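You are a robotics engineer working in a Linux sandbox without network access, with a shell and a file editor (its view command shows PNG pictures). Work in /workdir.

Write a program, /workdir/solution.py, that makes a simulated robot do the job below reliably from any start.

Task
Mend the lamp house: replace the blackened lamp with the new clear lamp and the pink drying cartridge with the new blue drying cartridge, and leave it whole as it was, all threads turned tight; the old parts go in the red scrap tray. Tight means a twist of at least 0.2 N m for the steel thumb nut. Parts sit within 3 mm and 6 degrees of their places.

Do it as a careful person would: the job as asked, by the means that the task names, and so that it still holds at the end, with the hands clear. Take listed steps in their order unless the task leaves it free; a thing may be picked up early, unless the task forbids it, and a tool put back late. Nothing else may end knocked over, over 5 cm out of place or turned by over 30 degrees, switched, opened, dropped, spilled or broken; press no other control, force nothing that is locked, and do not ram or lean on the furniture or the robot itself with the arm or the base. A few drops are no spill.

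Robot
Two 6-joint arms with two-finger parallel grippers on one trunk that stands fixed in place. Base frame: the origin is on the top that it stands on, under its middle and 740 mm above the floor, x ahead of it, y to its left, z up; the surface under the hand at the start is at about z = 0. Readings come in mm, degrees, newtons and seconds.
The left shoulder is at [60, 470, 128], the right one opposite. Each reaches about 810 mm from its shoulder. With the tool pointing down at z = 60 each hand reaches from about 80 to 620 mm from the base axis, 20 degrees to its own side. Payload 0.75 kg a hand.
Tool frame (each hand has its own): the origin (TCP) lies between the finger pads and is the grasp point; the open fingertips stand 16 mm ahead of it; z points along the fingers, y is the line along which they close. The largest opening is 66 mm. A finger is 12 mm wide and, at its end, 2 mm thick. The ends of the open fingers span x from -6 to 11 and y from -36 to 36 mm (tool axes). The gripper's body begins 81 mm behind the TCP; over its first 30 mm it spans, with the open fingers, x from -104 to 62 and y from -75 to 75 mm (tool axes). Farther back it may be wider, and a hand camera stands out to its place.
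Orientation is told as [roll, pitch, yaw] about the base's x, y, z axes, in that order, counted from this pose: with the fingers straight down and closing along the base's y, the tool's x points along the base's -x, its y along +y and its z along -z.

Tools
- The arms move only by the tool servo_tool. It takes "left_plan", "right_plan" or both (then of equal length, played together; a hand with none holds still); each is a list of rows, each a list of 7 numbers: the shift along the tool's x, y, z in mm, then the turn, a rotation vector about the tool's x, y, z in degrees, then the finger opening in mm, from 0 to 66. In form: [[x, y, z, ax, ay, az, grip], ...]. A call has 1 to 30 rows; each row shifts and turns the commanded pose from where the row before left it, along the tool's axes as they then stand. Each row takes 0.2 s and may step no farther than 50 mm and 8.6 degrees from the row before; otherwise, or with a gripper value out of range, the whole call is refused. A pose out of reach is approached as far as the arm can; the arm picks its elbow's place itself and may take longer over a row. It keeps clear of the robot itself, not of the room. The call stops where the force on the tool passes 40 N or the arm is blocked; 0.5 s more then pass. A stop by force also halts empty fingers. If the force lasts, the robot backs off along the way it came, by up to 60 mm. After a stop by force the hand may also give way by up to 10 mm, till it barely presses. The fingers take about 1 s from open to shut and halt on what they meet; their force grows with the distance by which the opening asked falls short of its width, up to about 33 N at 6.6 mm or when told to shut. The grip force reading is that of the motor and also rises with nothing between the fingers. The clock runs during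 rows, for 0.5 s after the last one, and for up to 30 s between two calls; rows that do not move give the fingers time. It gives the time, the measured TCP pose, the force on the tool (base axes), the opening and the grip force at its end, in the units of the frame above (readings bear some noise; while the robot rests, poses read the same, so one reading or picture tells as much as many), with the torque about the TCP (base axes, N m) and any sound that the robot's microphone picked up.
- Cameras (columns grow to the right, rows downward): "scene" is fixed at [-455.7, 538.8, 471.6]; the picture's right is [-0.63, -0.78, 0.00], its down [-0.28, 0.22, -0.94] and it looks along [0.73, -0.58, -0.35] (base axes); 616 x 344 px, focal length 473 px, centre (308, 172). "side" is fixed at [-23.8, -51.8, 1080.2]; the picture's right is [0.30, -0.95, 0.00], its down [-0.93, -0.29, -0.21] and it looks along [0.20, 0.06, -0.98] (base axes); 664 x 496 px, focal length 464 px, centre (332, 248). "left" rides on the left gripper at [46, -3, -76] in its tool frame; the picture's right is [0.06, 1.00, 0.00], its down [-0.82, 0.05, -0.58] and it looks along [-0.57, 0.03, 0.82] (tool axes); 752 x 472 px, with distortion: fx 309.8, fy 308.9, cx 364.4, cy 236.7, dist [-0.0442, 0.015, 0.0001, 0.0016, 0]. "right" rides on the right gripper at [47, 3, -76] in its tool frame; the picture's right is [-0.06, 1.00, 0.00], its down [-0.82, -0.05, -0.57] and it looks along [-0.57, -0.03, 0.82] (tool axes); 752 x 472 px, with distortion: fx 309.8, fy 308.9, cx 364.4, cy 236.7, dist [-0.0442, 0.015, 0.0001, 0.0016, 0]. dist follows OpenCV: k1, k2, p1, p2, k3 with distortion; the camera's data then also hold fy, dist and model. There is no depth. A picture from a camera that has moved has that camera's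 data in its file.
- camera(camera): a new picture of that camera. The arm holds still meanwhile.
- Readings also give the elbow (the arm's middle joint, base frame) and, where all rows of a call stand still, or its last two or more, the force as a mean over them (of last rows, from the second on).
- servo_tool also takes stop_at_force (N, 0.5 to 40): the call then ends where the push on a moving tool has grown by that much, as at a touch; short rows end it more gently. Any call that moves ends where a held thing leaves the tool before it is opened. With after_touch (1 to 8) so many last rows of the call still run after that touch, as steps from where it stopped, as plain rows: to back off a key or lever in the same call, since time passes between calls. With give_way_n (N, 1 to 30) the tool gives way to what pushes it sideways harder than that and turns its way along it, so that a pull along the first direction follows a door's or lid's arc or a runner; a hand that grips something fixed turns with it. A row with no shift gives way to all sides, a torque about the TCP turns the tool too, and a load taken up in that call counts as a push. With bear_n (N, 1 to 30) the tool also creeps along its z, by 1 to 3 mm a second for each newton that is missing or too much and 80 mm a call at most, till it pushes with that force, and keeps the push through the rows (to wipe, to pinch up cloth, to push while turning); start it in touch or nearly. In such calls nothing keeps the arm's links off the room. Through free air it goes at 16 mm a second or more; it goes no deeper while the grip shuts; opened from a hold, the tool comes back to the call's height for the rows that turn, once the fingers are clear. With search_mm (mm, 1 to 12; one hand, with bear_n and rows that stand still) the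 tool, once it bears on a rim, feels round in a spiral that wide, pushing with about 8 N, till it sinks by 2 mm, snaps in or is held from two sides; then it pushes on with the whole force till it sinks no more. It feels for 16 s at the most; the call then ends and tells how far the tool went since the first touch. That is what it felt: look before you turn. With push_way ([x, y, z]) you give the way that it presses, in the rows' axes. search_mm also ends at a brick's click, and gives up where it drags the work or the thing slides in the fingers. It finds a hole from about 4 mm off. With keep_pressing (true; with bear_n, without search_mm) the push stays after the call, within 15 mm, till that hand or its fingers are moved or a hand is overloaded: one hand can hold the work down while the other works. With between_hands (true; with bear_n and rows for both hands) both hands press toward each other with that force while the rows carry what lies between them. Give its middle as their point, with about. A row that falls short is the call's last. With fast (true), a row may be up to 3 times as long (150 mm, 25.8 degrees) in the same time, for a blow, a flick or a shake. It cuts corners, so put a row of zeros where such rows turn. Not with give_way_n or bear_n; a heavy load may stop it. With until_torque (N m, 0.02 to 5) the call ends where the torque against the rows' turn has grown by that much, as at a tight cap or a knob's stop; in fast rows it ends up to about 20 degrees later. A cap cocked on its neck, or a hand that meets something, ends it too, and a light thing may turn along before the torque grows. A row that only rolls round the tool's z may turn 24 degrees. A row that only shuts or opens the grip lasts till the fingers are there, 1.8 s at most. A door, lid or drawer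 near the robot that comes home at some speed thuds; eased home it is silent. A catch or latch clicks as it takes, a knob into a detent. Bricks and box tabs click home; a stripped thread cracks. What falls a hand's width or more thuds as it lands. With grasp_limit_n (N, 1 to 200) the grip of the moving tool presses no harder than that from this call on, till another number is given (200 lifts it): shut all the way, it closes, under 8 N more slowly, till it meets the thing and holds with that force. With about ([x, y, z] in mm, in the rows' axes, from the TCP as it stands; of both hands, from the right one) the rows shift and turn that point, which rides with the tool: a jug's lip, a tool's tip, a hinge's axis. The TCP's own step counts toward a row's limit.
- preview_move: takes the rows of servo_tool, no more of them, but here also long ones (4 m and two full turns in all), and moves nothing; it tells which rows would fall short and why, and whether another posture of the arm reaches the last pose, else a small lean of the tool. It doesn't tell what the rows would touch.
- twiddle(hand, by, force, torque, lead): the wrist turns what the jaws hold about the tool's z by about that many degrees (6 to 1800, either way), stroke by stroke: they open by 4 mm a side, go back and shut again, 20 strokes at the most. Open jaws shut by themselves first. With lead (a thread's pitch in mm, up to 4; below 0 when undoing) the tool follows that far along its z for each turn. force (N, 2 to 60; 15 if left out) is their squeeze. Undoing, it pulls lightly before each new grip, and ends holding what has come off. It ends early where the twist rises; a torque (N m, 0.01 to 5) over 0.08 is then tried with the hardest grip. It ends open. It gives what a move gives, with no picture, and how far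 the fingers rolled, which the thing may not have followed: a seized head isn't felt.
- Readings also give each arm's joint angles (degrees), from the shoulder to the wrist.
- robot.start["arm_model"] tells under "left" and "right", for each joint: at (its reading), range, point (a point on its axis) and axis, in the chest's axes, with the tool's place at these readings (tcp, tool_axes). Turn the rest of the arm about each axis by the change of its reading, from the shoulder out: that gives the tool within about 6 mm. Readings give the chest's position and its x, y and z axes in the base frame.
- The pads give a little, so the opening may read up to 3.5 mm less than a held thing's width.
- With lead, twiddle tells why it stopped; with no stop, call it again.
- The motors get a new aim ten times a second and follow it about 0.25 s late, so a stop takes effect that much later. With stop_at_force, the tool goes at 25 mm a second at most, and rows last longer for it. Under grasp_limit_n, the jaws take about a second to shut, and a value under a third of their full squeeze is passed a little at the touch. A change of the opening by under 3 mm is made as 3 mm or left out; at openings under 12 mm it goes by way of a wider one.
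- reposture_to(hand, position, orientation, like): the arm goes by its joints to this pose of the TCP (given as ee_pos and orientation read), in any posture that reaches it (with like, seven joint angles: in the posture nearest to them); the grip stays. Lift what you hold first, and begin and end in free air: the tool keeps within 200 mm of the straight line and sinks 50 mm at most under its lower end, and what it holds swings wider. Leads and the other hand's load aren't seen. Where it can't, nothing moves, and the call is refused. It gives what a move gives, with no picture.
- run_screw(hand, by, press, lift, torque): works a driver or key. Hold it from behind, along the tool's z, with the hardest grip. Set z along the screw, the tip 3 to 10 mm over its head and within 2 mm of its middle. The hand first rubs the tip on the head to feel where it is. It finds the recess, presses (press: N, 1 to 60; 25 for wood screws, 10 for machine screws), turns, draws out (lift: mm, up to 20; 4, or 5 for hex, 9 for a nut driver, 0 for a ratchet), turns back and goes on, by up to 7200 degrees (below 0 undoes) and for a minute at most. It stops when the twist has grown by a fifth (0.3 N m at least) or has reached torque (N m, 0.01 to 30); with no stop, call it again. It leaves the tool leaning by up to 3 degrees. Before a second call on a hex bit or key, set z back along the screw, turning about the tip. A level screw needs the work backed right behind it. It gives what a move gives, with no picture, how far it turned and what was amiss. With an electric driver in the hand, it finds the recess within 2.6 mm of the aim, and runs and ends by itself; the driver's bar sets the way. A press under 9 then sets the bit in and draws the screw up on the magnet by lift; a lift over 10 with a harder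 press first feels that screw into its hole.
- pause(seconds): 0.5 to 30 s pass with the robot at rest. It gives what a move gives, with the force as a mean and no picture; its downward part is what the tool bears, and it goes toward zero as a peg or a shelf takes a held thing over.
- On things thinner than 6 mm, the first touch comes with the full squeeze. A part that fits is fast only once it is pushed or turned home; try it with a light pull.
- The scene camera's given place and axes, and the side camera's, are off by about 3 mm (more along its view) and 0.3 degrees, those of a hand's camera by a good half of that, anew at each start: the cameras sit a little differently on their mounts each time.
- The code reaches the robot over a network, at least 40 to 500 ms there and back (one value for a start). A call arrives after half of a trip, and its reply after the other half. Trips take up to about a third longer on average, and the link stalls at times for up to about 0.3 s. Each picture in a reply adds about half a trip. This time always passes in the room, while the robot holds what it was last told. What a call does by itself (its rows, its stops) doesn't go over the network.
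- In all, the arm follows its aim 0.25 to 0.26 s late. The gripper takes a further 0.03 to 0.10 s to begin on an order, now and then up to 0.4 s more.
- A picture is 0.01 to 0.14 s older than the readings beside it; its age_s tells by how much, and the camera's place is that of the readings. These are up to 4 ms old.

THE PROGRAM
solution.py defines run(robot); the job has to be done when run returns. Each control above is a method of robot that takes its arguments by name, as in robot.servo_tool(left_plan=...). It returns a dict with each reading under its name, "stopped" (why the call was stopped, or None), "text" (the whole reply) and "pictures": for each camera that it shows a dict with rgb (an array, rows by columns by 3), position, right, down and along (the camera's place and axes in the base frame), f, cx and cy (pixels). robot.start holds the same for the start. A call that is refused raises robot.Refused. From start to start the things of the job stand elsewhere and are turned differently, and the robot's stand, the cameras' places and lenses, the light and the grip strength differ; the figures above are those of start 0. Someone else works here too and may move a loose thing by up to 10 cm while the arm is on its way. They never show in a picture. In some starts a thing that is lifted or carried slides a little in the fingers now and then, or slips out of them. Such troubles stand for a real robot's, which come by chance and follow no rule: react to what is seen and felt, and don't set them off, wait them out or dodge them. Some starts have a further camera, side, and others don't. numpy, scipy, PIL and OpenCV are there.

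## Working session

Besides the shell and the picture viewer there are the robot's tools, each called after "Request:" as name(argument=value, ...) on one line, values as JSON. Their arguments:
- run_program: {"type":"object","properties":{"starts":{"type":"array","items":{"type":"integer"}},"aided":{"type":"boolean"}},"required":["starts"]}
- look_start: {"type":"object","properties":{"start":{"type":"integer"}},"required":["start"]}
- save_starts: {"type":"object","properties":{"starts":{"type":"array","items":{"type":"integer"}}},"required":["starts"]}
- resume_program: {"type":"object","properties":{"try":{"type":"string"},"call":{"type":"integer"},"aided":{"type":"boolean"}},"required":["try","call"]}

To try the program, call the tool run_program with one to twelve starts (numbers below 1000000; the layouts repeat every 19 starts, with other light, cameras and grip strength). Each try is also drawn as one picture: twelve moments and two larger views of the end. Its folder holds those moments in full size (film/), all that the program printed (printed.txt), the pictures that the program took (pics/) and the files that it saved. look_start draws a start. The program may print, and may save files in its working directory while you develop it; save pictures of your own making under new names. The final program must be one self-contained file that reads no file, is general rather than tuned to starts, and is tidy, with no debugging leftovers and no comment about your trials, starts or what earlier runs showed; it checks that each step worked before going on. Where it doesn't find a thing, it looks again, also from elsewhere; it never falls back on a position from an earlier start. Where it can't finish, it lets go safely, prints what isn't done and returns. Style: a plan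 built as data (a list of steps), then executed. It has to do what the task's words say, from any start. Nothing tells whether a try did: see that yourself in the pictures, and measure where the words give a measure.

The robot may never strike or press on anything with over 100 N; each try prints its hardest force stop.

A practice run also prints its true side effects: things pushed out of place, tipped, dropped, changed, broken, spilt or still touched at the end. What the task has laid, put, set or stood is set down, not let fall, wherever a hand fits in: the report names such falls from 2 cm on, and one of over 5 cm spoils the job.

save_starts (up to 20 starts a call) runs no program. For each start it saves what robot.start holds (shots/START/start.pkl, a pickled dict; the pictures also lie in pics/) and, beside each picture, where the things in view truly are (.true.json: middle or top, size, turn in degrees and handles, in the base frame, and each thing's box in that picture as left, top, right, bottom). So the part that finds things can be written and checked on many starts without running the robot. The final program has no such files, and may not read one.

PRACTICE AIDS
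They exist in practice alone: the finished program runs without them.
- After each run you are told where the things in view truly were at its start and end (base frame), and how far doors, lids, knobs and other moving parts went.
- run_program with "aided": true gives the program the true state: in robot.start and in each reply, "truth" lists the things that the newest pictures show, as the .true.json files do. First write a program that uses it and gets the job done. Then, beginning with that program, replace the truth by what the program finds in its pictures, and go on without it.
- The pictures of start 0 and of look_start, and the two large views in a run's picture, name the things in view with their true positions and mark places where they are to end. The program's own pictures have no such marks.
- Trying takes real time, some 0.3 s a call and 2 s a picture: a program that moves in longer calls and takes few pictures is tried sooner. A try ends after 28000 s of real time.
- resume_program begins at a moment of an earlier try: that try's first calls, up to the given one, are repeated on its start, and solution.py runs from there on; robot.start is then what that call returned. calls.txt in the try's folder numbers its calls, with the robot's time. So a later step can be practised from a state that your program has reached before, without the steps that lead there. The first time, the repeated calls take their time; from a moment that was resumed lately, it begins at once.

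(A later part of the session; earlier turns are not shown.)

```bash
cd /workdir && cat src/c_kin.py src/d_things.py
```

```text
# ------------------------------------------------------------------ the arms

PAD = 3.0


def signed_angle(a, b, axis):
    def dot(u, v):
        return (u * v).sum(-1)
    return np.degrees(np.arctan2(dot(np.cross(a, b), axis), dot(a, b) - dot(a, axis) * dot(b, axis)))


class Kinematics:
    """Waist, shoulder, elbow and ball wrist, with sizes and ranges from the arm's model."""

    JOINTS = [0, 1, 3, 4, 5, 6]

    def __init__(self, model, chest):
        points = carry(chest, np.array(model["point"], float)[self.JOINTS])
        axes = np.array(model["axis"], float)[self.JOINTS] @ chest[:3, :3].T
        tool = chest @ pose(model["tcp"], squared(np.array(model["tool_axes"], float).T))
        self.shoulder, elbow, wrist = points[[1, 2, 4]]
        self.upper, self.fore = np.linalg.norm(elbow - self.shoulder), np.linalg.norm(wrist - elbow)
        self.hand = np.linalg.norm(tool[:3, 3] - wrist)
        pitch, fore = np.cross(Z, wrist - self.shoulder), wrist - elbow
        ways = [Z, pitch, pitch, fore, np.cross(fore, tool[:3, 2]), tool[:3, 2]]
        signs = np.sign((axes * ways).sum(1))[:, None]
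        travel = (np.array(model["range"], float) - np.array(model["at"], float)[:, None])[self.JOINTS]
        self.range = np.sort(self.solve(tool[None])[0].T + signs * travel, axis=1)

    def solve(self, T):
        """Joint angles, elbows and wrists for a stack of poses."""
        wrist = T[:, :3, 3] - self.hand * T[:, :3, 2]
        way = wrist - self.shoulder
        span = np.linalg.norm(way, axis=1)
        ahead = unit(way * [1, 1, 0])
        pitch = np.cross(Z, ahead)
        lift = np.arccos(np.clip((self.upper ** 2 + span ** 2 - self.fore ** 2) / (2 * self.upper * span), -1, 1))
        lean = (np.arccos(way[:, 2] / span) - lift)[:, None]
        upper = np.sin(lean) * ahead + np.cos(lean) * Z
        elbow = self.shoulder + self.upper * upper
        fore, tool_z = unit(wrist - elbow), T[:, :3, 2]
        hinge = unit(np.cross(fore, tool_z))
        angles = np.stack([np.degrees(np.arctan2(ahead[:, 1], ahead[:, 0])), np.degrees(lean[:, 0]),
                           signed_angle(upper, fore, pitch), signed_angle(pitch, hinge, fore),
                           signed_angle(fore, tool_z, hinge), signed_angle(hinge, T[:, :3, 1], tool_z)], 1)
        return angles, elbow, wrist

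    def angles(self, T):
        return self.solve(T[None])[0][0]

    def forward(self, q):
        R = turn(Z * q[0]) @ turn(Y * q[1])
        p = self.shoulder + self.upper * R[:, 2]
        R = R @ turn(Y * q[2])
        p = p + self.fore * R[:, 2]
        R = R @ turn(Z * q[3]) @ turn(Y * q[4]) @ turn(Z * q[5])
        return pose(p + self.hand * R[:, 2], R)

    def leg(self, qa, qb, pace=35.0):
        """Poses on the straight way between two postures, a row apart; the last joint never passes its ends."""
        a, b = (self.forward(np.r_[q[:5], 0]) for q in (qa, qb))
        distance, angle = gap(a, b)
        n = int(np.ceil(max(distance / pace, (angle + abs(qb[5] - qa[5])) / min(pace, 8.0), 1e-6)))
        return [between(a, b, t) @ pose(R=turn(Z * (qa[5] + t * (qb[5] - qa[5])))) for t in (np.arange(n) + 1) / n]

    def bent(self, q, errors):
        """The true joint angles: the readings, plus their offsets, plus the sag under gravity."""
        fore = np.sin(np.radians(q[1] + q[2]))
        lever = np.sin(np.radians(q[1])) + fore
        return q + errors[:6] + np.array([0, errors[6] * lever, errors[7] * fore, 0, 0, 0])


def finger_shape(width):
    """The outlines of both fingers in the tool's frame."""
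    shape = Shape(1.0)
    for side in (-1, 1):
        def at(x, out, z):
            return x, side * (width / 2 + out), z
        shape.line(at(7.3, 0, 16.1), at(-0.5, 0, 16.1), (0, -side, 1), "dark")
        shape.line(at(-2.2, 0.15, 14.1), at(-15.9, 3.9, -23.9), (-1, -side, 0), "dark")
        shape.line(at(8.7, 3.1, 14.1), at(13.3, 13.0, -8.9), (1, 0, 1), "dark")
    return shape


def finger_hulls(width):
    """Convex bodies that cover each finger, in the tool's frame."""
    blade = [(8.3, 0, 16.1), (-1.5, 0, 16.1), (8.3, 2.3, 16.1), (19.5, 5, -40), (19.5, 26, -40),
             (-27, 7, -55), (-27, 30, -55)]
    root = [(21, 5, -32), (21, 40, -32), (21, 5, -62), (21, 40, -62), (-10, 7, -60), (-10, 40, -60)]
    return [(np.array(hull, float) + (0, width / 2, 0)) * (1, side, 1) for hull in (blade, root) for side in (-1, 1)]


def hand_spheres(width):
    """Centres and radii, with a margin, of spheres that cover the fingers and the hand."""
    rows = []
    for z in (15, 10, 4, -4, -14, -26, -40, -58, -74):
        back = min(16 - z, 56)
        inner, outer = 1 + 0.09 * back, 1.5 + (0.42 * back if z > -30 else 38)
        rows += [(x, side * (width / 2 + y), z, 1 + 0.06 * back) for side in (-1, 1) for y in (inner, outer)
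                 for x in (-1 - 0.36 * back, 3, 7.5 + 0.2 * back)]
    rows += [(x, y, -93, 19) for x in (-23, 0, 23) for y in np.linspace(-63, 63, 7)]
    rows += [(54, 0, -86, 19), (-84, 0, -122, 32), (-52, 0, -122, 32), (-95, 12, -111, 17), (-95, -12, -111, 17)]
    return np.array(rows + [(0, 0, z, 47) for z in (-130, -165, -200)], float)


class Hitch(Exception):
    """Something went otherwise than planned, and the step has to look again."""


class Arm:
    """One arm. Its poses are true ones: the readings corrected by the calibration."""

    FRICTION = np.array([0.2, 0.42, 0.28, 0.03, 0.05, 0.25])
    STIFFNESS = np.array([85, 190, 230, 43, 80, 20])

    def __init__(self, robot, side):
        start = robot.start
        self.robot, self.side = robot, side
        chest = pose(start["chest position"], np.array(start["chest axes"], float).T)
        self.kin = Kinematics(start["arm_model"][side], chest)
        self.errors, self.clicks = np.zeros(8), 0
        self.take(start)
        self.aim, self.grip = self.read, self.width
        self.told_mount = self.mount = inv(self.read) @ View(start["pictures"][side]).T
        self.home = pose(self.kin.shoulder + (210, 0, 180), DOWN)

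    def take(self, reply):
        R = Rotation.from_euler("xyz", reply[self.side + "_orientation"], degrees=True).as_matrix()
        self.read = pose(reply[self.side + "_ee_pos"], R @ DOWN)
        self.width = reply[self.side + "_gripper_width"]
        self.force = np.array(reply[self.side + "_force"], float)
        self.stopped, self.text = reply.get("stopped"), reply.get("text", "")
        self.clicks += any("heard" in line and ("click" in line or "snap" in line) for line in self.text.splitlines())

    @property
    def q(self):
        return self.kin.angles(self.read)

    @property
    def posture(self):
        return self.kin.bent(self.q, self.errors)

    @property
    def T(self):
        return self.kin.forward(self.posture)

    def readings_for(self, posture):
        return 2 * posture - self.kin.bent(posture, self.errors)

    def reach(self, poses):
        """Postures, elbows, wrists, and the degrees left to the nearest limit (below 0: out of reach)."""
        q, elbow, wrist = self.kin.solve(np.reshape(poses, (-1, 4, 4)))
        told = q - self.errors[:6]
        limits = np.minimum(told - self.kin.range[:, 0], self.kin.range[:, 1] - told).min(1) - 4
        stretch = np.minimum(q[:, 2], told[:, 2]) - 13
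        return q, elbow, wrist, np.minimum.reduce([limits, stretch, told[:, 4] - 14, 110 - np.abs(told[:, 3])])

    def spun(self, T, spin):
        """The pose T, rolled till the last joint stands at the given angle."""
        return T @ pose(R=turn(Z * (spin + self.errors[5] - self.kin.angles(T)[5])))

    def bodies(self):
        _, elbow, wrist, _ = self.reach(self.T)
        links = ((self.kin.shoulder, elbow[0], 45), (elbow[0], wrist[0], 42), (wrist[0], self.T[:3, 3], 55))
        return [(Shape().rod(0, 0, 0, np.linalg.norm(b - a), radius), pose(a, swing(Z, b - a))) for a, b, radius in links]

    def play(self, aims, **options):
        """Run through commanded poses, one row each."""
        for first in range(0, len(aims), 30):
            chain = [self.aim] + aims[first:first + 30]
            steps = [inv(a) @ b for a, b in zip(chain, chain[1:])]
            rows = [[float(v) for v in (*step[:3, 3], *turn_of(step[:3, :3]), self.grip)] for step in steps]
            try:
                self.take(self.robot.servo_tool(**{self.side + "_plan": rows}, **options))
            except self.robot.Refused as refusal:
                raise Hitch(f"a move was refused: {refusal}") from refusal
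            self.aim = chain[-1]
            if self.stopped or "bear_n" in options:
                self.aim = self.read
            if self.stopped:
                break

    def drive(self, goals, lean, pace, free=True, **options):
        """Go through joint readings, the last one overshot by lean to overcome the joints' friction."""
        aims = [self.aim]
        for q in goals[:-1] + [goals[-1] + lean]:
            aims += self.kin.leg(self.kin.angles(aims[-1]), q, pace)
        self.play(aims[1:] + aims[-1:] * 2, **options)
        if free:
            if self.stopped:
                raise Hitch(f"the {self.side} arm was stopped: {self.stopped}")
            aim = self.kin.angles(self.aim)
            aim += 0.75 * (self.q + lean - aim) * (np.abs(lean) > 0.9 * self.FRICTION)
            self.aim = self.kin.forward(np.clip(aim, self.q - 1.5 * self.FRICTION, self.q + 1.5 * self.FRICTION))

    def follow(self, postures, pace=30.0, **options):
        goals = [self.readings_for(q) for q in postures]
        way = goals[-1] - (goals[-2] if len(goals) > 1 else self.q)
        self.drive(goals, np.clip(way / 0.3, -1, 1) * self.FRICTION, pace, **options)

    def go(self, goal, pace=20.0, **options):
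        """Move straight to a true pose."""
        q, _, _, room = self.reach(goal)
        if room[0] < -4:
            raise Hitch(f"a pose is out of the {self.side} arm's reach")
        self.follow(q, pace, **options)

    def settle(self, goal, within=0.7, point=(0, 0, 0), height=1.5, pace=20.0, tries=8):
        """Bring a point of the tool to where it would be in the goal pose, in spite of the joints' friction."""
        self.go(goal, pace)
        target = self.readings_for(self.kin.angles(goal))
        for tried in range(tries):
            miss = carry(goal, point) - carry(self.T, point)
            slack = 1.0 if tried < tries / 2 else 1.4
            if np.hypot(*miss[:2]) < within * slack and abs(miss[2]) < height * slack and gap(goal, self.T)[1] < 1.2:
                return
            way = target - self.q
            move = np.abs(way) > 0.07 * np.array([1, 1, 1, 1.8, 1.8, 3])
            self.drive([np.where(move, target, self.kin.angles(self.aim))], np.sign(way) * self.FRICTION * move, pace)

    def jaws(self, width, force=200):
        self.grip = float(width)
        self.play([self.aim] * 4, grasp_limit_n=force)

    def roll(self, angle, rise=0.0, rest=1, pace=22, **options):
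        """Turn what lies between the middles of the pads about the tool's z, and tell how far the wrist went."""
        before, n = self.q[5], max(int(np.ceil(abs(angle) / pace)), 1)
        aims = [shifted(self.aim, Z * rise * t) @ pose(PAD * X, turn(Z * angle * t)) @ pose(-PAD * X) for t in (np.arange(n) + 1) / n]
        self.play(aims + aims[-1:] * rest, **options)
        return self.q[5] - before

    def push(self, goal, force, point=(0, 0, 0), pace=4.0):
        """Go to a pose against a force at a point of the tool. Each soft joint gets its share, so the push is straight."""
        q = self.readings_for(self.kin.angles(goal))
        moves = np.array([carry(self.kin.forward(q + e), point) - carry(self.kin.forward(q - e), point) for e in np.eye(6)])
        bend = np.degrees(moves @ force / 2000 / np.radians(1) / self.STIFFNESS)
        self.drive([q], bend + np.clip((bend + q - self.q) / 0.3, -1, 1) * self.FRICTION, pace, False)

    def relax(self):
        """Take the strain off a hand that bears on something: a stop at a touch makes its pose the commanded one."""
        self.play([shifted(self.aim, -Z * step) for step in (2, 4, 6, 8)], stop_at_force=1)

    def bear(self, way, force, rows=8, **options):
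        """Push along a direction of the base frame, creeping on for as long as the work yields."""
        self.play([self.aim] * rows, bear_n=force, push_way=[float(v) for v in self.read[:3, :3].T @ self.told(way)], **options)

    def told(self, way):
        """A true direction as the readings have it."""
        return unit(self.kin.forward(self.readings_for(self.kin.angles(shifted(self.T, way))))[:3, 3]
                    - self.kin.forward(self.readings_for(self.posture))[:3, 3])

    def look(self):
        """A picture from the hand, placed by the calibration, with the fingers masked."""
        view = View(self.robot.camera(camera=self.side)["pictures"][self.side])
        view.T = self.T @ self.mount
        for hull in finger_hulls(self.width):
            view.hide(carry(self.T, hull), 3)
        return view

    def find_fingers(self):
        """Learn how the camera sits on its mount from where it sees the fingers."""
        view = View(self.robot.camera(camera=self.side)["pictures"][self.side])
        view.T = self.told_mount
        fit = seek_shape(view, finger_shape(self.width), np.eye(4), (2, 2, 2, 0.05, 0.05, 0.05), 18)
        if fit.share > 0.8:
            self.mount = inv(fit.T) @ self.told_mount
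        return fit.share > 0.8


# ------------------------------------------------------------------ the things

HALF_TURN = flat(0, 0, 180)


class Thing:
    """Something that stands free, has fallen on another thing (perched), or is carried by the lamp house or a hand (host)."""

    GROUND, SPINS = "table", (0,)
    usual, sure, stands = 0, 0.5, True

    def __init__(self, name, shape, spots, low, high, rests=(np.eye(4),), cell=10, yaws=range(0, 180, 10)):
        self.name, self.shape, self.spots, self.rests, self.cell, self.yaws = name, shape, spots, rests, cell, yaws
        self.low, self.high = np.array(low, float), np.array(high, float)
        self.corners = np.array(list(product(*zip(low, high))), float)
        self.hull = np.array(list(product(*(np.linspace(a, b, 2 + int((b - a) / 28)) for a, b in zip(low, high)))))
        self.patches = [spots.resting(rest).surround(self.GROUND, carry(rest, self.corners), 1.2 * cell + 2) for rest in rests]
        self.host, self.local, self.floor, self.grasp = None, None, 0.0, None
        self.last, self.doubted, self.perched = pose(200 * X), False, False

    @property
    def T(self):
        return self.local if self.host is None else self.host.T @ self.local

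    @property
    def known(self):
        return self.local is not None and (not isinstance(self.host, Thing) or self.host.known)

    @property
    def middle(self):
        return carry(self.T, (self.low + self.high) / 2)

    @property
    def place(self):
        return self.T if self.known else self.last

    def put(self, local, host=None, perched=False):
        self.host, self.local, self.perched = host, local, perched

    def lose(self):
        self.last = self.T
        self.put(None)

    def face_like(self, T):
        """Of the two poses in which a thing looks the same, take the one that is nearer to T."""
        if self.yaws[-1] < 180 and self.T[:3, 0] @ T[:3, 0] < 0:
            self.local = self.local @ HALF_TURN

    def resting(self):
        """The number of the way in which it rests, and its place (x, y, yaw) on the table."""
        way = int(np.argmax([rest[2, :3] @ self.T[2, :3] for rest in self.rests]))
        level = self.T @ inv(self.rests[way])
        return way, np.r_[level[:2, 3], heading(level[:3, 0])]


class Grasp:
    """The tool's pose in a part's frame, the part's width there, and how far the jaws open for it."""

    AWKWARD = 3

    def __init__(self, T, width, play, cost=0.0):
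        self.T, self.width, self.opening, self.cost = T, width, width + play, cost


class Part(Thing):
    """A round part with its origin at its lower end, gripped from above, aslant or by its ends."""

    GROUND = "ground"
    SPINS = range(0, 360, 15)

    def __init__(self, name, shape, patches, length, width, widest, middle, sure=0.58):
        radius, self.stands = (width + widest) / 4, length < width
        lying = pose(Z * radius, turn(Y * 90) @ turn(Z * 180)) @ pose((0, 0, -length / 2))
        rests = (np.eye(4), lying, pose(Z * length, DOWN))
        super().__init__(name, shape, patches, (-widest / 2, -widest / 2, 0), (widest / 2, widest / 2, length),
                         rests, 5, range(0, 360, 20))
        self.usual, self.sure = int(not self.stands), sure
        self.grasps = [Grasp(pose((PAD, 0, length + 6), DOWN), width, 10)] if self.stands else []
        slants = {45: 0.5, 135: 0.5} if self.stands else {38: 0.2, 46: 0, 55: 0.3, 66: 0.6, 90: 0.6, 115: 3, 132: 3}
        for slant, roll, lean, along in product(slants, (0, 180), (0, -20, 20), (0, -10, 9)):
            sin, cos = np.sin(np.radians(slant)), abs(np.cos(np.radians(slant)))
            beyond = min(10, (radius - 2.5 - 5.5 * cos - (width / 2 + 4) * np.sin(np.radians(abs(lean)))) / sin)
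            beyond = (4 + (slant < 90)) * (not lean) if self.stands else beyond
            if beyond > 2 and (not along or (slant >= 66 and not self.stands)):
                held = pose(Z * (middle + along), turn(Z * lean) @ turn(Y * slant) @ DOWN @ turn(Z * roll))
                cost = slants[slant] + 0.7 * (roll == 0) + Grasp.AWKWARD * (bool(lean) + bool(along))
                self.grasps.append(Grasp(held @ pose((-3, 0, beyond - 16)), width, 9, cost))
        for roll, lean in product((90, -90), (0, -25, 25)):
            held = pose(Z * length / 2, turn(Z * lean) @ turn(Y * 90) @ DOWN @ turn(Z * roll))
            self.grasps.append(Grasp(held @ pose((-3, 0, min(radius - 4, 8) - 16)), length, 9, 4 + abs(lean) / 25))

    def resting(self):
        way = int(np.argmin([abs(rest[2, 2] - self.T[2, 2]) for rest in self.rests]))
        return way, np.r_[self.middle[:2], heading(self.T[:3, 2] if way == 1 else self.T[:3, 0] * self.rests[way][0, 0])]


class Hood(Thing):
    """It is carried by the faces of its handle; when it has toppled, it is stood up by the handle's ends."""

    grasps = [Grasp(flat(0, 0, yaw) @ pose((2, 0, 88), DOWN), 10, 16) for yaw in (0, 180)]
    grasps += [Grasp(pose(Z * 81, turn(X * slant) @ DOWN @ turn(Z * roll)) @ pose((-PAD, 0, -9)), 34, 14, 1 + abs(abs(slant) - 45) / 25)
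               for slant, roll in product((-73, -60, -45, -25, 25, 45, 60, 73), (-90, 90))]

    @staticmethod
    def tipped(sideways, endways=0):
        """Its pose on the table when it is tipped by these angles."""
        R = turn(Y * endways) @ turn(X * sideways)
        corners = np.array(list(product((-65, 65), (-29, 29), (-33, 33)))) @ R.T
        return pose(-Z * corners[:, 2].min(), R) @ pose(-33 * Z)


class House(Thing):
    grasps = [Grasp(flat(0, 0, yaw) @ pose(Z * 103, turn(Y * lean) @ DOWN) @ pose((-PAD, 0, -16)), 10, 16, abs(lean) / 20)
              for yaw, lean in product((0, 180), (0, -15, 15, -30, 30))]


STUDS = (-48.0, 48.0)
HOOD_SEAT, LAMP_SEAT, CARTRIDGE_SEAT = pose((0, 0, 30)), pose((-18, 0, 30.5)), pose((20.8, 0, 29.8))
NUT_SEATS = [pose((x, 0, 96)) for x in STUDS]
TRAY_FLOOR, TIGHT = 4.0, 0.21
SPUN = {spin: flat(0, 0, spin) for spin in Part.SPINS}
LEAFLET_REST = pose((0, -97, 1), turn(X * -28.4))


@lru_cache(maxsize=None)
def bare_house():
    """How the lamp house looks without its hood."""
    patches = Patches().face("grey", (-78, -39, 0, 39, 78), (-43, -25, 25, 43), [30], Z)
    return Thing("lamp house", Shape(), patches, (-85, -50, 0), (85, 50, 30)).patches


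def make_house():
    shape = Shape().box((-85, -50, 0), (85, 50, 30), "cool", 5).box((45, -60, 5), (70, -50, 25))
    shape.box((-70, 50, 5), (-45, 60, 25))
    x = LAMP_SEAT[0, 3]
    shape.rod(x, 0, 30, 41.5, 14.5).ring(x, 0, 41.5, 14.5, "light").ring(x, 0, 41.5, 8.3, "dark")
    x = CARTRIDGE_SEAT[0, 3]
    shape.rod(x, 0, 30, 43.5, 14, "dark").rim(x, 0, 43.5, 14, 1, "dark").rim(x, 0, 30, 14, -1, "dark")
    for x in STUDS:
        shape = shape + Shape(1.5).rod(x, 0, 30, 93, 4.8, "any").rod(x, 0, 93, 104, 3, "any").ring(x, 0, 105, 2.3, "any")
    patches = Patches().face("green", (-12, -4, 4, 12), [0], [117], Z)
    patches.face("dark top", (-26, 0, 26), (-21, 21), [96], Z).face("dark top", (-60, 60), (-24, 24), [96], Z)
    for way in (-1, 1):
        patches.face("green", (-10, 0, 10), [5 * way], [108], Y * way)
        patches.face("dark side", (-58, -40, 40, 58), [29 * way], (38, 62, 88), Y * way)
        patches.face("dark side", [65 * way], (-20, 0, 20), (38, 62, 88), X * way)
        patches.face("grey", (-78, -40, 0, 40, 78), [42 * way], [30], Z + Y * 3 * way)
        patches.face("grey", [77 * way], (-25, 0, 25), [30], Z + X * 3 * way)
    return House("lamp house", shape, patches, (-85, -50, 0), (85, 50, 96), cell=8)


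def make_hood():
    shape = Shape().box((-65, -29, 0), (65, 29, 66), "dark").box((-17, -5, 64), (17, 5, 90), "green", 2)
    patches = Patches().face("green", (-12, -4, 4, 12), [0], [87], Z)
    patches.face("dark", (-60, -26, 0, 26, 60), (-23, 23), [66], Z)
    for way in (-1, 1):
        shape.ring(48 * way, 0, 66, 3.5, "any")
        patches.face("dark", (-58, -40, 40, 58), [29 * way], (8, 32, 58), Y * way)
        patches.face("dark", [65 * way], (-20, 0, 20), (8, 32, 58), X * way)
        patches.face("green", (-10, 0, 10), [5 * way], [79], Y * way)
    return Hood("hood", shape, patches, (-65, -29, 0), (65, 29, 66), [Hood.tipped(angle) for angle in (0, 90, -90)], 8)


def make_nut(name):
    shape = Shape(1.5).rod(0, 0, 0, 4.5, 8).rod(0, 0, 4.5, 17, 12.65, "neutral").ring(0, 0, 4.5, 12.65, "neutral")
    shape.ring(0, 0, 17, 12.6, "steel").ring(0, 0, 17, 3.4, "dark")
    shape.ring(0, 0, 0, 8, "any").ring(0, 0, 0, 3.4, "dark")
    patches = Patches().disc("pale", 8, 17).disc("pale", 8, 0, -1).barrel("grey", 12.7, (5, 12))
    return Part(name, shape, patches, 17, 25.4, 25.4, 10)


def make_lamp(name, clear):
    shape = Shape(1.5).rod(0, 0, 1, 11.2, 7.85, "brass").rim(0, 0, 0.2, 7.2, -1, "brass")
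    shape.rod(0, 0, 11.2, 19.2, 14.8, "neutral").rim(0, 0, 11.2, 14.8, -1, "neutral").ring(0, 0, 19.2, 14.8, "any")
    tone = "neutral" if clear else "dark"
    shape.rod(0, 0, 19.2, 51, 14, tone, clear).rim(0, 0, 51, 14, 1, tone)
    shape.rod(0, 0, 51, 56, 9, None, clear).rim(0, 0, 56, 9, 1, tone)
    if clear:
        shape.rod(0, 0, 25, 45, 7.5, "any").ring(0, 0, 45, 7.5, "any")
    colour = "grey" if clear else "dark"
    patches = Patches().barrel("brass", 7.65, (2, 5, 8)).disc("brass", 4, 0, -1)
    patches.barrel(colour, 13.1, (24, 31, 38, 45, 51)).disc(colour, 6, 56)
    return Part(name, shape, patches, 56, 28, 30, 35)


def make_cartridge(name, tone):
    shape = Shape(1.5).rod(0, 0, 0, 6.3, 9.8, "light").rim(0, 0, 0.5, 9.3, -1, "light").rim(0, 0, 6.3, 9.8, -1, tone, True)
    shape.rod(0, 0, 6.3, 42, 8.8, tone).rod(0, 0, 42, 48, 10, tone).rim(0, 0, 48, 10, 1, tone)
    patches = Patches().barrel(tone, 9, (11, 20, 29, 38, 45)).disc(tone, 6, 48)
    patches.barrel("grey", 9.8, (1, 3)).disc("grey", 5, 0, -1)
    return Part(name, shape, patches, 48, 19.6, 20, 29, 0.45)


def make_holder():
    shape = Shape().box((-100.5, -24, 0), (100.5, 24, 19))
    for way in (-1, 1):
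        shape.line((-98, 24 * way, 19), (98, 24 * way, 19), Y * way, "light")
        shape.line((100.5 * way, -21, 19), (100.5 * way, 21, 19), X * way, "light")
    for x, radius in ((-77.7, 8.66), (-25.9, 10.65), (25.9, 8.66), (77.7, 10.65)):
        shape.ring(x, 0, 19, radius, "dark")
    patches = Patches().face("white", (-95, -52, 0, 52, 95), (-18, 0, 18), [19], Z)
    patches.face("dim", (-77.7, -25.9, 25.9, 77.7), (-2, 2), [19], Z)
    return Thing("holder", shape, patches, (-100.5, -24, 0), (100.5, 24, 19), cell=8)


def make_tray():
    shape = Shape().box((-84, -54, 0), (84, 54, 2)).box((-85, -55, 0), (85, 55, 30), "red", 1.5, solid=False)
    for way in (-1, 1):
        shape.box((-84, 53 * way - 1.5, 0), (84, 53 * way + 1.5, 29))
        shape.box((83 * way - 1.5, -54, 0), (83 * way + 1.5, 54, 29))
    patches = Patches().face("red", (-77, -40, 0, 40, 77), (-47, 0, 47), [28], Z)
    return Thing("tray", shape, patches, (-85, -55, 0), (85, 55, 30))


def make_leaflet():
    """The leaning board, in a frame with z up its face."""
    shape = Shape(6).box((-212, 0, 0), (212, 5, 302)).box((-170, 0, 0), (170, 90, 210)).box((-170, 0, 0), (170, 170, 110))
    for way in (-1, 1):
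        shape.line((210 * way, 0, 0), (210 * way, 0, 300), X * way, "any")
        shape.line((-210, 0, 150 + 150 * way), (210, 0, 150 + 150 * way), Z * way, "cool" if way < 0 else "any")
    patches = Patches().face("dark", (-45, -20, 0), [0], [88], -Y).face("dark", (85, 125, 165), [0], (55, 85), -Y)
    patches.face("dark", [160], [0], [215], -Y)
    patches.face("pale", (-190, -130, -70, 35, 120, 190), [0], [8], -Y).face("pale", (-170, -80, 20), [0], [240], -Y)
    patches.face("pale", (-198, 200), [0], (60, 110, 160, 230), -Y).face("pale", (-80, 30), [0], [130], -Y)
    return Thing("leaflet", shape, patches, (-210, 0, 0), (210, 0, 30), (LEAFLET_REST,), 18, range(0, 360, 8))


def robot_bodies():
    """The mast between the arms and the feet of the arms."""
    feet = Shape().rod(0, 0, 0, 45, 50).box((-34, -32, 0), (36, 32, 88))
    for y in (-470, 470):
        feet.rod(60, y, 0, 20, 108).rod(60, y, 0, 150, 70).box((-155, y - 50, 0), (0, y + 50, 60))
    return [(feet, np.eye(4)), (Shape().rod(0, 0, 0, 900, 26), pose((3, 0, 71), turn(Y * -18)))]
```

```bash
cd /workdir && cat src/e_room.py
```

```text
# ------------------------------------------------------------------ the room: where things are, and the ways between them

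class Site:
    """A pose for a part on the table, in the tray or on the lamp house (its host), with the lift that clears it."""

    def __init__(self, local, support=None, lift=45.0, cost=0.0, floor=0.0):
        self.local, self.support, self.lift, self.cost, self.floor = local, support, lift, cost, floor
        self.T, self.host = support.T @ local if support else local, None if floor else support


class Hop:
    """One carry of a part: the arm, the grasp, and the tool's poses at the start and at the site."""

    def __init__(self, arm, grasp, start, site, end):
        self.arm, self.grasp, self.start, self.site, self.end = arm, grasp, start, site, end


class Room:
    BACK_OFF = 65.0

    def __init__(self, arms):
        self.arms, self.fixed, self.taken, self.troubles, self.slack = arms, robot_bodies(), [], [], 0.0
        self.leaflet, self.tray, self.house, self.holder = make_leaflet(), make_tray(), make_house(), make_holder()
        self.hood, self.nuts = make_hood(), [make_nut("thumb nut") for _ in STUDS]
        self.old_lamp, self.new_lamp = make_lamp("blackened lamp", False), make_lamp("clear lamp", True)
        self.old_cartridge = make_cartridge("pink cartridge", "pink")
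        self.new_cartridge = make_cartridge("blue cartridge", "blue")
        self.things = [self.leaflet, self.tray, self.house, self.holder, self.new_cartridge, self.new_lamp,
                       self.hood, *self.nuts, self.old_lamp, self.old_cartridge]
        for thing, seat in zip(self.things[6:], (HOOD_SEAT, *NUT_SEATS, LAMP_SEAT, CARTRIDGE_SEAT)):
            thing.put(seat, self.house)

    def carried_by(self, host):
        return [thing for thing in self.things if thing.host is host]

    def whole(self, thing):
        """The shape of a thing together with what sits on it."""
        return sum((part.shape.moved(part.local[:3, 3]) for part in self.carried_by(thing)), thing.shape)

    def bodies(self, without=(), held=False):
        return self.fixed + [(thing.shape, thing.T) for thing in self.things if thing.known and thing not in without
                             and thing.host not in without and (held or not isinstance(thing.host, Arm))]

    def distance(self, points, without=()):
        return np.min([shape.distance(carry(inv(T), points)) for shape, T in self.bodies(without)], 0)

    # ---- seeing

    def prepare(self, views, thing):
        """Tell the views what may stand in front of a thing."""
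        for view in views:
            links = [body for arm in self.arms if np.linalg.norm(arm.T[:3, 3] - view.eye) > 150 for body in arm.bodies()]
            view.blockers = self.bodies([thing], True) + links

    def patches(self, thing):
        return bare_house() if thing is self.house and self.hood.host is not thing else thing.patches

    def search(self, thing, views, near=None, within=np.inf, way=None, but=()):
        """Look for a thing by its colours: anywhere on the table or near a place, resting in any way or a given one."""
        def allowed(xy):
            ok = (np.abs(xy - (150, 0)) < (620, 560)).all(1)
            if thing is not self.leaflet:
                ok &= self.distance(np.c_[xy, np.full(len(xy), 12.0)], [thing]) > thing.high[1] * 0.8 - 6
            for wrong in but:
                ok &= np.linalg.norm(xy - wrong, axis=1) > 22
            return ok if near is None else ok & (np.linalg.norm(xy - near[:2], axis=1) < within)

        self.prepare(views, thing)
        found = {i: patches.search(views, thing.cell, thing.yaws, allowed)
                 for i, patches in enumerate(self.patches(thing)) if way in (None, i)}
        way = max(found, key=lambda i: found[i][1] + 0.2 * (i == thing.usual))
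        place, evidence = found[way]
        log("search", thing.name, way, place, evidence)
        if evidence < 0.42:
            return False
        in_tray = thing is not self.tray and self.in_tray(place)
        thing.floor = TRAY_FLOOR * in_tray
        thing.put(flat(*place, thing.floor) @ thing.rests[way])
        if not isinstance(thing, Part):
            sigma = (8, 6, 3, 0.05, 2, 3) if thing is self.leaflet else (8, 8, 0.1, 0.05, 0.05, 4)
            fit = fit_shape(views, self.whole(thing), thing.T, sigma)
            thing.put(fit.T if fit.share > 0.45 else thing.T)
        return True

    def perches(self, thing, view):
        """The likeliest poses, by its colours, of a thing that has fallen on the lamp house or the holder."""
        levels = [(self.house, 30), (self.house, 96 if self.hood.host is self.house else 43), (self.holder, 19)]
        rests, found = thing.rests, []
        if thing is self.hood:
            levels[-1] = self.house, 0
            rests = [Hood.tipped(*angles) for angles in product(range(-120, 121, 30), (-25, 0, 25))]
        self.prepare([view], thing)
        for (support, height), rest in product(levels, rests):
            if support.known and view.shows(view.project(support.middle)):
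                rest, back = shifted(rest, Z * height), inv(support.T)
                place, evidence = thing.spots.resting(rest).search([view], thing.cell, thing.yaws, lambda xy: (
                    np.abs(xy @ back[:2, :2].T + back[:2, 3]) < support.high[:2] + thing.high[0]).all(1))
                if evidence > 0.35:
                    found.append((evidence, flat(*place) @ rest))
        return [T for _, T in sorted(found, key=lambda entry: -entry[0])[:12]]

    def in_tray(self, place):
        return self.tray.known and bool((np.abs(carry(inv(self.tray.T), np.r_[place[:2], 0])[:2]) < (82, 52)).all())

    def evidence(self, thing, views):
        """How strongly each of the views bears out that a thing is still in its place."""
        self.prepare(views, thing)
        way, place = thing.resting()
        places = place + np.array([(x, y, 0) for x, y in product((-4, 0, 4), repeat=2)])
        return np.array([self.patches(thing)[way].evidence(view, places, True).max() for view in views])

    def refit(self, thing, view, reach=14, doubt=(5, 5, 2, 0.7, 0.7, 4), share=0.45, count=14):
        """Measure a free thing's pose by its edges in a hand's picture; tells the share of them that it found."""
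        self.prepare([view], thing)
        way, place = thing.resting()
        fits = []
        for other in (0, 2) if thing in self.nuts and way != 1 else (way,):
            rest, doubts = thing.rests[other], np.reshape(doubt, (2, 3))
            guess = flat(*place, thing.floor) @ rest
            if thing.perched:
                guess, doubts = thing.T @ inv(thing.rests[way]) @ rest, np.outer((1, 2), np.ones(3)) * doubts.max(1)[:, None]
            fit = seek_shape(view, self.whole(thing), guess, np.abs(doubts @ rest[:3, :3]).ravel(), reach, level=True)
            log("refit", thing.name, fit, guess)
            fits.append((fit.share + 0.04 * (other != thing.usual) + 0.03 * (other == way), fit))
        fit = max(fits, key=lambda entry: entry[0])[1]
        if fit.share < share or fit.count < count:
            return 0.0
        thing.local = fit.T
        return fit.share

    def refind(self, thing, view, near, within, fallen=False):
        """Find a thing afresh in a hand's picture: of the likely places and ways of resting, the one its edges bear out."""
        def rate(reach, doubt):
            share = self.refit(thing, view, reach, (doubt, doubt, 2, 0.7, 0.7, 9), thing.sure, 35)
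            apart = thing is self.hood or self.distance(thing.middle[None], [thing])[0] > 4
            found.append((share * apart - 0.05 * thing.perched, thing.local, thing.floor, thing.perched))

        def sure(margin):
            return max(entry[0] for entry in found) > thing.sure + margin

        found, tried, before = [(0.0, thing.local, thing.floor, thing.perched)], [], thing.place
        if thing.known and not thing.perched:
            rate(100, 35)
        while len(tried) < 8 and not sure(0.08):
            spots = []
            for way in range(len(thing.rests)):
                if self.search(thing, [view], near, within, way, tried):
                    spots.append(thing.middle[:2])
                    rate(24, 7)
            if not spots:
                break
            tried += spots
        if fallen and not sure(0.2):
            for T in self.perches(thing, view):
                thing.put(T, perched=True)
                thing.floor = 0.0
                rate(24, 7)
        share, thing.local, thing.floor, thing.perched = max(found, key=lambda entry: entry[0])
        if share:
            thing.face_like(before)
        return share

    def refit_round(self, thing, view):
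        """Measure the neighbours of a thing too, so that the gaps between them are right."""
        for other in self.things[1:]:
            if other is not thing and other.host is None and other.known:
                if other.shape.distance(carry(inv(other.T), carry(thing.T, thing.hull))).min() < 60:
                    self.refit(other, view, 20, share=0.62, count=50)

    # ---- moving clear of things

    def clearance(self, arm, poses, width, load=None, without=()):
        """For each pose of the tool: the posture, the degrees to the joints' limits, and the free space round the arm."""
        q, elbow, wrist, room = arm.reach(poses)
        spheres = hand_spheres(width)
        fingers = spheres[:, 3] < 10
        if load is not None:
            spheres = np.vstack([spheres, np.c_[carry(load.local, load.hull), np.zeros(len(load.hull))]])
            fingers = np.r_[fingers, np.ones(len(spheres) - len(fingers), bool)]
        ok = room > -4
        T, t = np.reshape(poses, (-1, 4, 4))[ok], np.linspace(0.15, 1, 6)[:, None]
        points = np.concatenate([spheres[:, :3] @ T[:, :3, :3].transpose(0, 2, 1) + T[:, None, :3, 3],
                                 wrist[ok, None] + t * (elbow - wrist)[ok, None]], 1)
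        radii, fingers = np.r_[spheres[:, 3], np.full(6, 55.0)], np.r_[fingers, np.zeros(6, bool)]
        low = points[..., 2] - radii
        free = np.full(len(q), -99.0)
        free[ok] = np.minimum(self.distance(points, without) - radii, np.where(fingers & (low > -0.5), low + 10, low)).min(1)
        return q, room, free

    def route(self, arm, goal):
        """Postures that lead the arm and its load to a pose, clear of all that is known."""
        load = next(iter(self.carried_by(arm)), None)
        width = max(arm.width, arm.grip)

        def steps(a, b):
            far, angle = gap(arm.kin.forward(np.r_[a[:5], 0]), arm.kin.forward(np.r_[b[:5], 0]))
            n = int(max(1.15 * far / 28, (1.1 * angle + abs(a[5] - b[5])) / 7.5, np.abs(a - b)[:5].max() / 7)) + 1
            return list(np.linspace(a, b, n + 1)[1:])

        def free(postures):
            _, room, space = self.clearance(arm, [arm.kin.forward(q) for q in postures], width, load)
            return np.where(room > -3, space, -99)

        def clear(a, b):
            path = steps(a, b)
            tool = np.array([arm.kin.forward(q)[:3, 3] for q in path])
            need = np.minimum(*(np.minimum(space - 1 + margin / 96 * np.linalg.norm(tool - T[:3, 3], axis=1), margin)
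                                for space, T in zip(ends, (arm.T, goal))))
            return (free(path) > need).all()

        def straightened(corners):
            if len(corners) < 2:
                return []
            onward = next(i for i in range(len(corners) - 1, 0, -1) if i == 1 or clear(corners[0], corners[i]))
            return steps(corners[0], corners[onward]) + straightened(corners[onward:])

        start, end, tucked = arm.posture, arm.kin.angles(goal), arm.kin.angles(arm.home)
        ends, random = np.maximum(free([start, end]), -5), np.random.default_rng(len(self.troubles))
        trees = [[start]], [[end]]
        for tried in range(900):
            margin = (24, 12, 4)[tried // 300]
            own, other = trees[tried % 2], trees[1 - tried % 2]
            branch = own[int(len(own) * random.uniform() ** 2) * (tried > 40)]
            if tried % 300:
                aim = np.r_[branch[-1][0], tucked[1:5], branch[-1][5]] if tried > 40 and tried % 4 < 2 else other[0][0]
                q = branch[-1] + random.uniform(0, 0.6) * (aim - branch[-1]) * random.integers(0, 2, 6).clip(tried % 3 > 0)
                via = arm.kin.angles(shifted(arm.kin.forward(q), random.normal((0, 0, 90), 45, 3) * min(0.25 + tried / 80, random.uniform(0.2, 1.6))))
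                if free([via])[0] < 0.6 * margin or not clear(branch[-1], via):
                    continue
                own.append(branch := branch + [via])
            for partner in other[:1] + sorted(other[1:], key=lambda chain: np.abs(chain[-1] - branch[-1]).sum())[:2]:
                if clear(branch[-1], partner[-1]):
                    corners = branch + partner[::-1]
                    return straightened(corners[::-1] if tried % 2 else corners)
        raise Hitch(f"no free way for the {arm.side} arm")

    def vantages(self, arm, target, distance):
        """Free poses from which the hand's camera has a place in view, and their postures."""
        outward = heading(target - arm.kin.shoulder)
        tilts = [np.zeros(3)] + [turn(Z * (outward + way)) @ Y * -tilt for way, tilt in
                                 ((0, 25), (0, 45), (60, 35), (-60, 35), (100, 30), (-100, 30), (180, 15))]
        poses = np.array([pose(target, turn(tilt) @ turn(Z * (outward + yaw)) @ DOWN) @ pose((8, 0, -distance))
                          for tilt in tilts for yaw in range(-135, 136, 45)])
        q, room, free = self.clearance(arm, poses, 66)
        good = (room > 6) & (free > 28)
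        return poses[good], q[good]

    # ---- where parts can be set down, and how they get there

    def is_taken(self, spot):
        """Whether something unseen was felt to be in the way there."""
        return any(np.hypot(*(spot - other)[:2]) < 45 for other in self.taken)

    def table_sites(self, part, costs, count, lying=False):
        """The best free sites on the table, which surely extends between the things that stand on it."""
        feet = [(x, y) for x in (-55, 170) for y in (-470, 470)]
        outline = np.vstack([feet] + [carry(thing.T, thing.corners)[:, :2] for thing in self.things
                                      if thing.known and thing.host is None])
        sides = ConvexHull(outline).equations
        spots = np.array([(x, y, 0.0) for x in range(-300, 640, 30) for y in range(-360, 361, 30)])
        spots = spots[[not self.in_tray(p) and not self.is_taken(p) for p in spots]]
        way = 1 if lying else part.usual
        rests = [flat(0, 0, yaw) @ part.rests[way] for yaw in range(0, 360, 30 if way or part is self.hood else 360)]
        points = spots[:, None, None] + np.array([carry(rest, part.hull) for rest in rests])
        inside = -(points[..., :2] @ sides[:, :2].T + sides[:, 2]).max((2, 3))
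        space = self.distance(points, [part]).min(2)
        total = costs(spots)[:, None] + np.clip((55 - space) / 15, 0, 3) + np.clip((60 - inside) / 40, 0, 2)
        total[(space < 20) | (inside < 0)] = np.inf
        return [Site(shifted(rests[k], spots[i]), cost=total[i, k]) for i in np.argsort(total.min(1))[:count]
                for k in np.flatnonzero(np.isfinite(total[i]))]

    def tray_sites(self, part):
        sites = []
        for x, y, yaw in product(range(-54, 55, 18), (-20, 0, 20), range(0, 360, 30)):
            site = Site(flat(x, y, yaw, TRAY_FLOOR) @ part.rests[1], self.tray, 50, max(36 - abs(x), 0) / 3, TRAY_FLOOR)
            axis = carry(site.T, np.outer(np.linspace(0.1, 0.9, 5), Z * part.high[2]))
            if self.distance(axis + Z * 4, [part]).min() > part.high[0] + 3 and not self.is_taken(axis[2]):
                sites.append(site)
        return sites

    def house_site(self, part, seat):
        return Site(seat, self.house, 36.0 if part in self.nuts else 88.0)

    def own_site(self, part):
        if part.host is self.house:
            return self.house_site(part, part.local)
        return Site(part.T, lift=90.0 if part.perched or (part is self.hood and part.T[2, 2] < 0.9) else 45.0)

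    def access(self, arm, part, grasp, sites):
        """For each site, the cost of holding the part there in this grasp, and the tool's pose."""
        numbers, tools = zip(*[(i, site.T @ SPUN[spin] @ grasp.T) for i, site in enumerate(sites)
                               for spin in (part.SPINS if abs(site.T[2, 2]) > 0.7 else (0,))])
        numbers, tools = np.array(numbers), np.array(tools)
        lifts = np.array([site.lift for site in sites])[numbers, None] * Z
        shifts = [0 * lifts, lifts, -self.BACK_OFF * tools[:, :3, 2], 0.4 * lifts, -0.4 * self.BACK_OFF * tools[:, :3, 2]]
        cost, posture = np.where(tools[:, 2, 2] < -0.25, grasp.cost, np.inf), np.zeros((len(tools), 6))
        for k, shift in enumerate(shifts):
            alive = np.flatnonzero(np.isfinite(cost))
            if len(alive):
                poses = tools[alive]
                poses[:, :3, 3] += shift[alive]
                q, room, free = self.clearance(arm, poses, grasp.opening, without=[part])
                posture[alive] = q if k == 0 else posture[alive]
                tight = np.clip(1 - room / 20, 0, 1) ** 2 + 2 * np.clip(1 - free / 14, 0, 1) ** 2 + np.clip(3 - free, 0, 6) / 2
                cost[alive] += np.where((room > -self.slack) & (free > -self.slack) & (np.abs(q - posture[alive]).max(1) < 60), tight, np.inf)
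        lens, feet = (tools @ arm.mount)[:, :3, 3], np.array([site.T[:3, 3] for site in sites])[numbers] + 12 * Z
        alive = np.isfinite(cost)
        sight = lens[alive, None] + np.linspace(0.1, 0.65, 6)[:, None] * (feet - lens)[alive, None]
        cost[alive] += 3 * np.clip(1 - self.distance(sight, [part]).min(1) / 16, 0, 1)
        cost += np.abs(posture[:, 5]) / 400 + np.abs(posture[:, 3]) / 100
        best = [np.flatnonzero(numbers == i)[np.argmin(cost[numbers == i])] for i in range(len(sites))]
        return cost[best], tools[best]

    def plan(self, part, goals, house_arm, held=None):
        """The first hop of the best way to a goal: at once, or through one or two regrasps on the table."""
        def costs(spots):
            return sum(np.linalg.norm(spots[:, :2] - p[:2], axis=1) for p in (part.middle, goals[0].T[:3, 3])) / 250

        @lru_cache(maxsize=None)
        def layer(name):
            if name == "start":
                return [self.own_site(part)]
            if name == "goal":
                return goals
            return self.table_sites(part, costs, 30 + int(25 * self.slack), name == "lying")

        @lru_cache(maxsize=None)
        def table(option, name):
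            (arm, grasp), sites = option, layer(name)
            barred = not sites or (sites[0].host and (grasp.cost >= Grasp.AWKWARD or part.stands and (arm is not house_arm or grasp.T[2, 2] > -0.99)))
            if barred:
                return np.full(max(len(sites), 1), np.inf), None
            cost, tools = self.access(arm, part, grasp, sites)
            return cost + np.array([site.cost for site in sites]) / 2 + 2 * self.troubles.count((part, *option)), tools

        def after(names):
            """For each site of the first layer, the cost of going on from there through the others."""
            if len(names) == 1:
                return 0.0
            onward = {option: (table(option, names[1])[0] + after(names[1:])).min() for option in options}
            return np.min([table(o, names[0])[0] + 5 + onward[o] for o in options if np.isfinite(onward[o])]
                          or [np.inf], 0)

        options = [(arm, grasp) for arm, grasp in product(self.arms, part.grasps) if grasp.cost < Grasp.AWKWARD]
        firsts = {held: 0.0} if held else {o: table(o, "start")[0][0] for o in product(self.arms, part.grasps)}
        firsts = {o: firsts[o] for rank, o in enumerate(sorted(firsts, key=firsts.get))
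                  if np.isfinite(firsts[o]) and (o in options or rank < 6)}
        ways = [("goal",), ("table", "goal"), ("table", "table", "goal")]
        if part in self.nuts:
            ways[2:] = ("lying", "goal"), ("lying", "table", "goal")
        best, least = None, np.inf
        for names in ways:
            if least > 5 * len(names) + 3 and firsts:
                onward = after(names)
                for option, first in firsts.items():
                    cost, tools = table(option, names[0])
                    i = int(np.argmin(cost + onward))
                    if first + (cost + onward)[i] < least:
                        least = first + (cost + onward)[i]
                        start = None if held else table(option, "start")[1][0]
                        best = Hop(*option, start, layer(names[0])[i], tools[i])
        log("plan", part.name, best, least)
        return best
```

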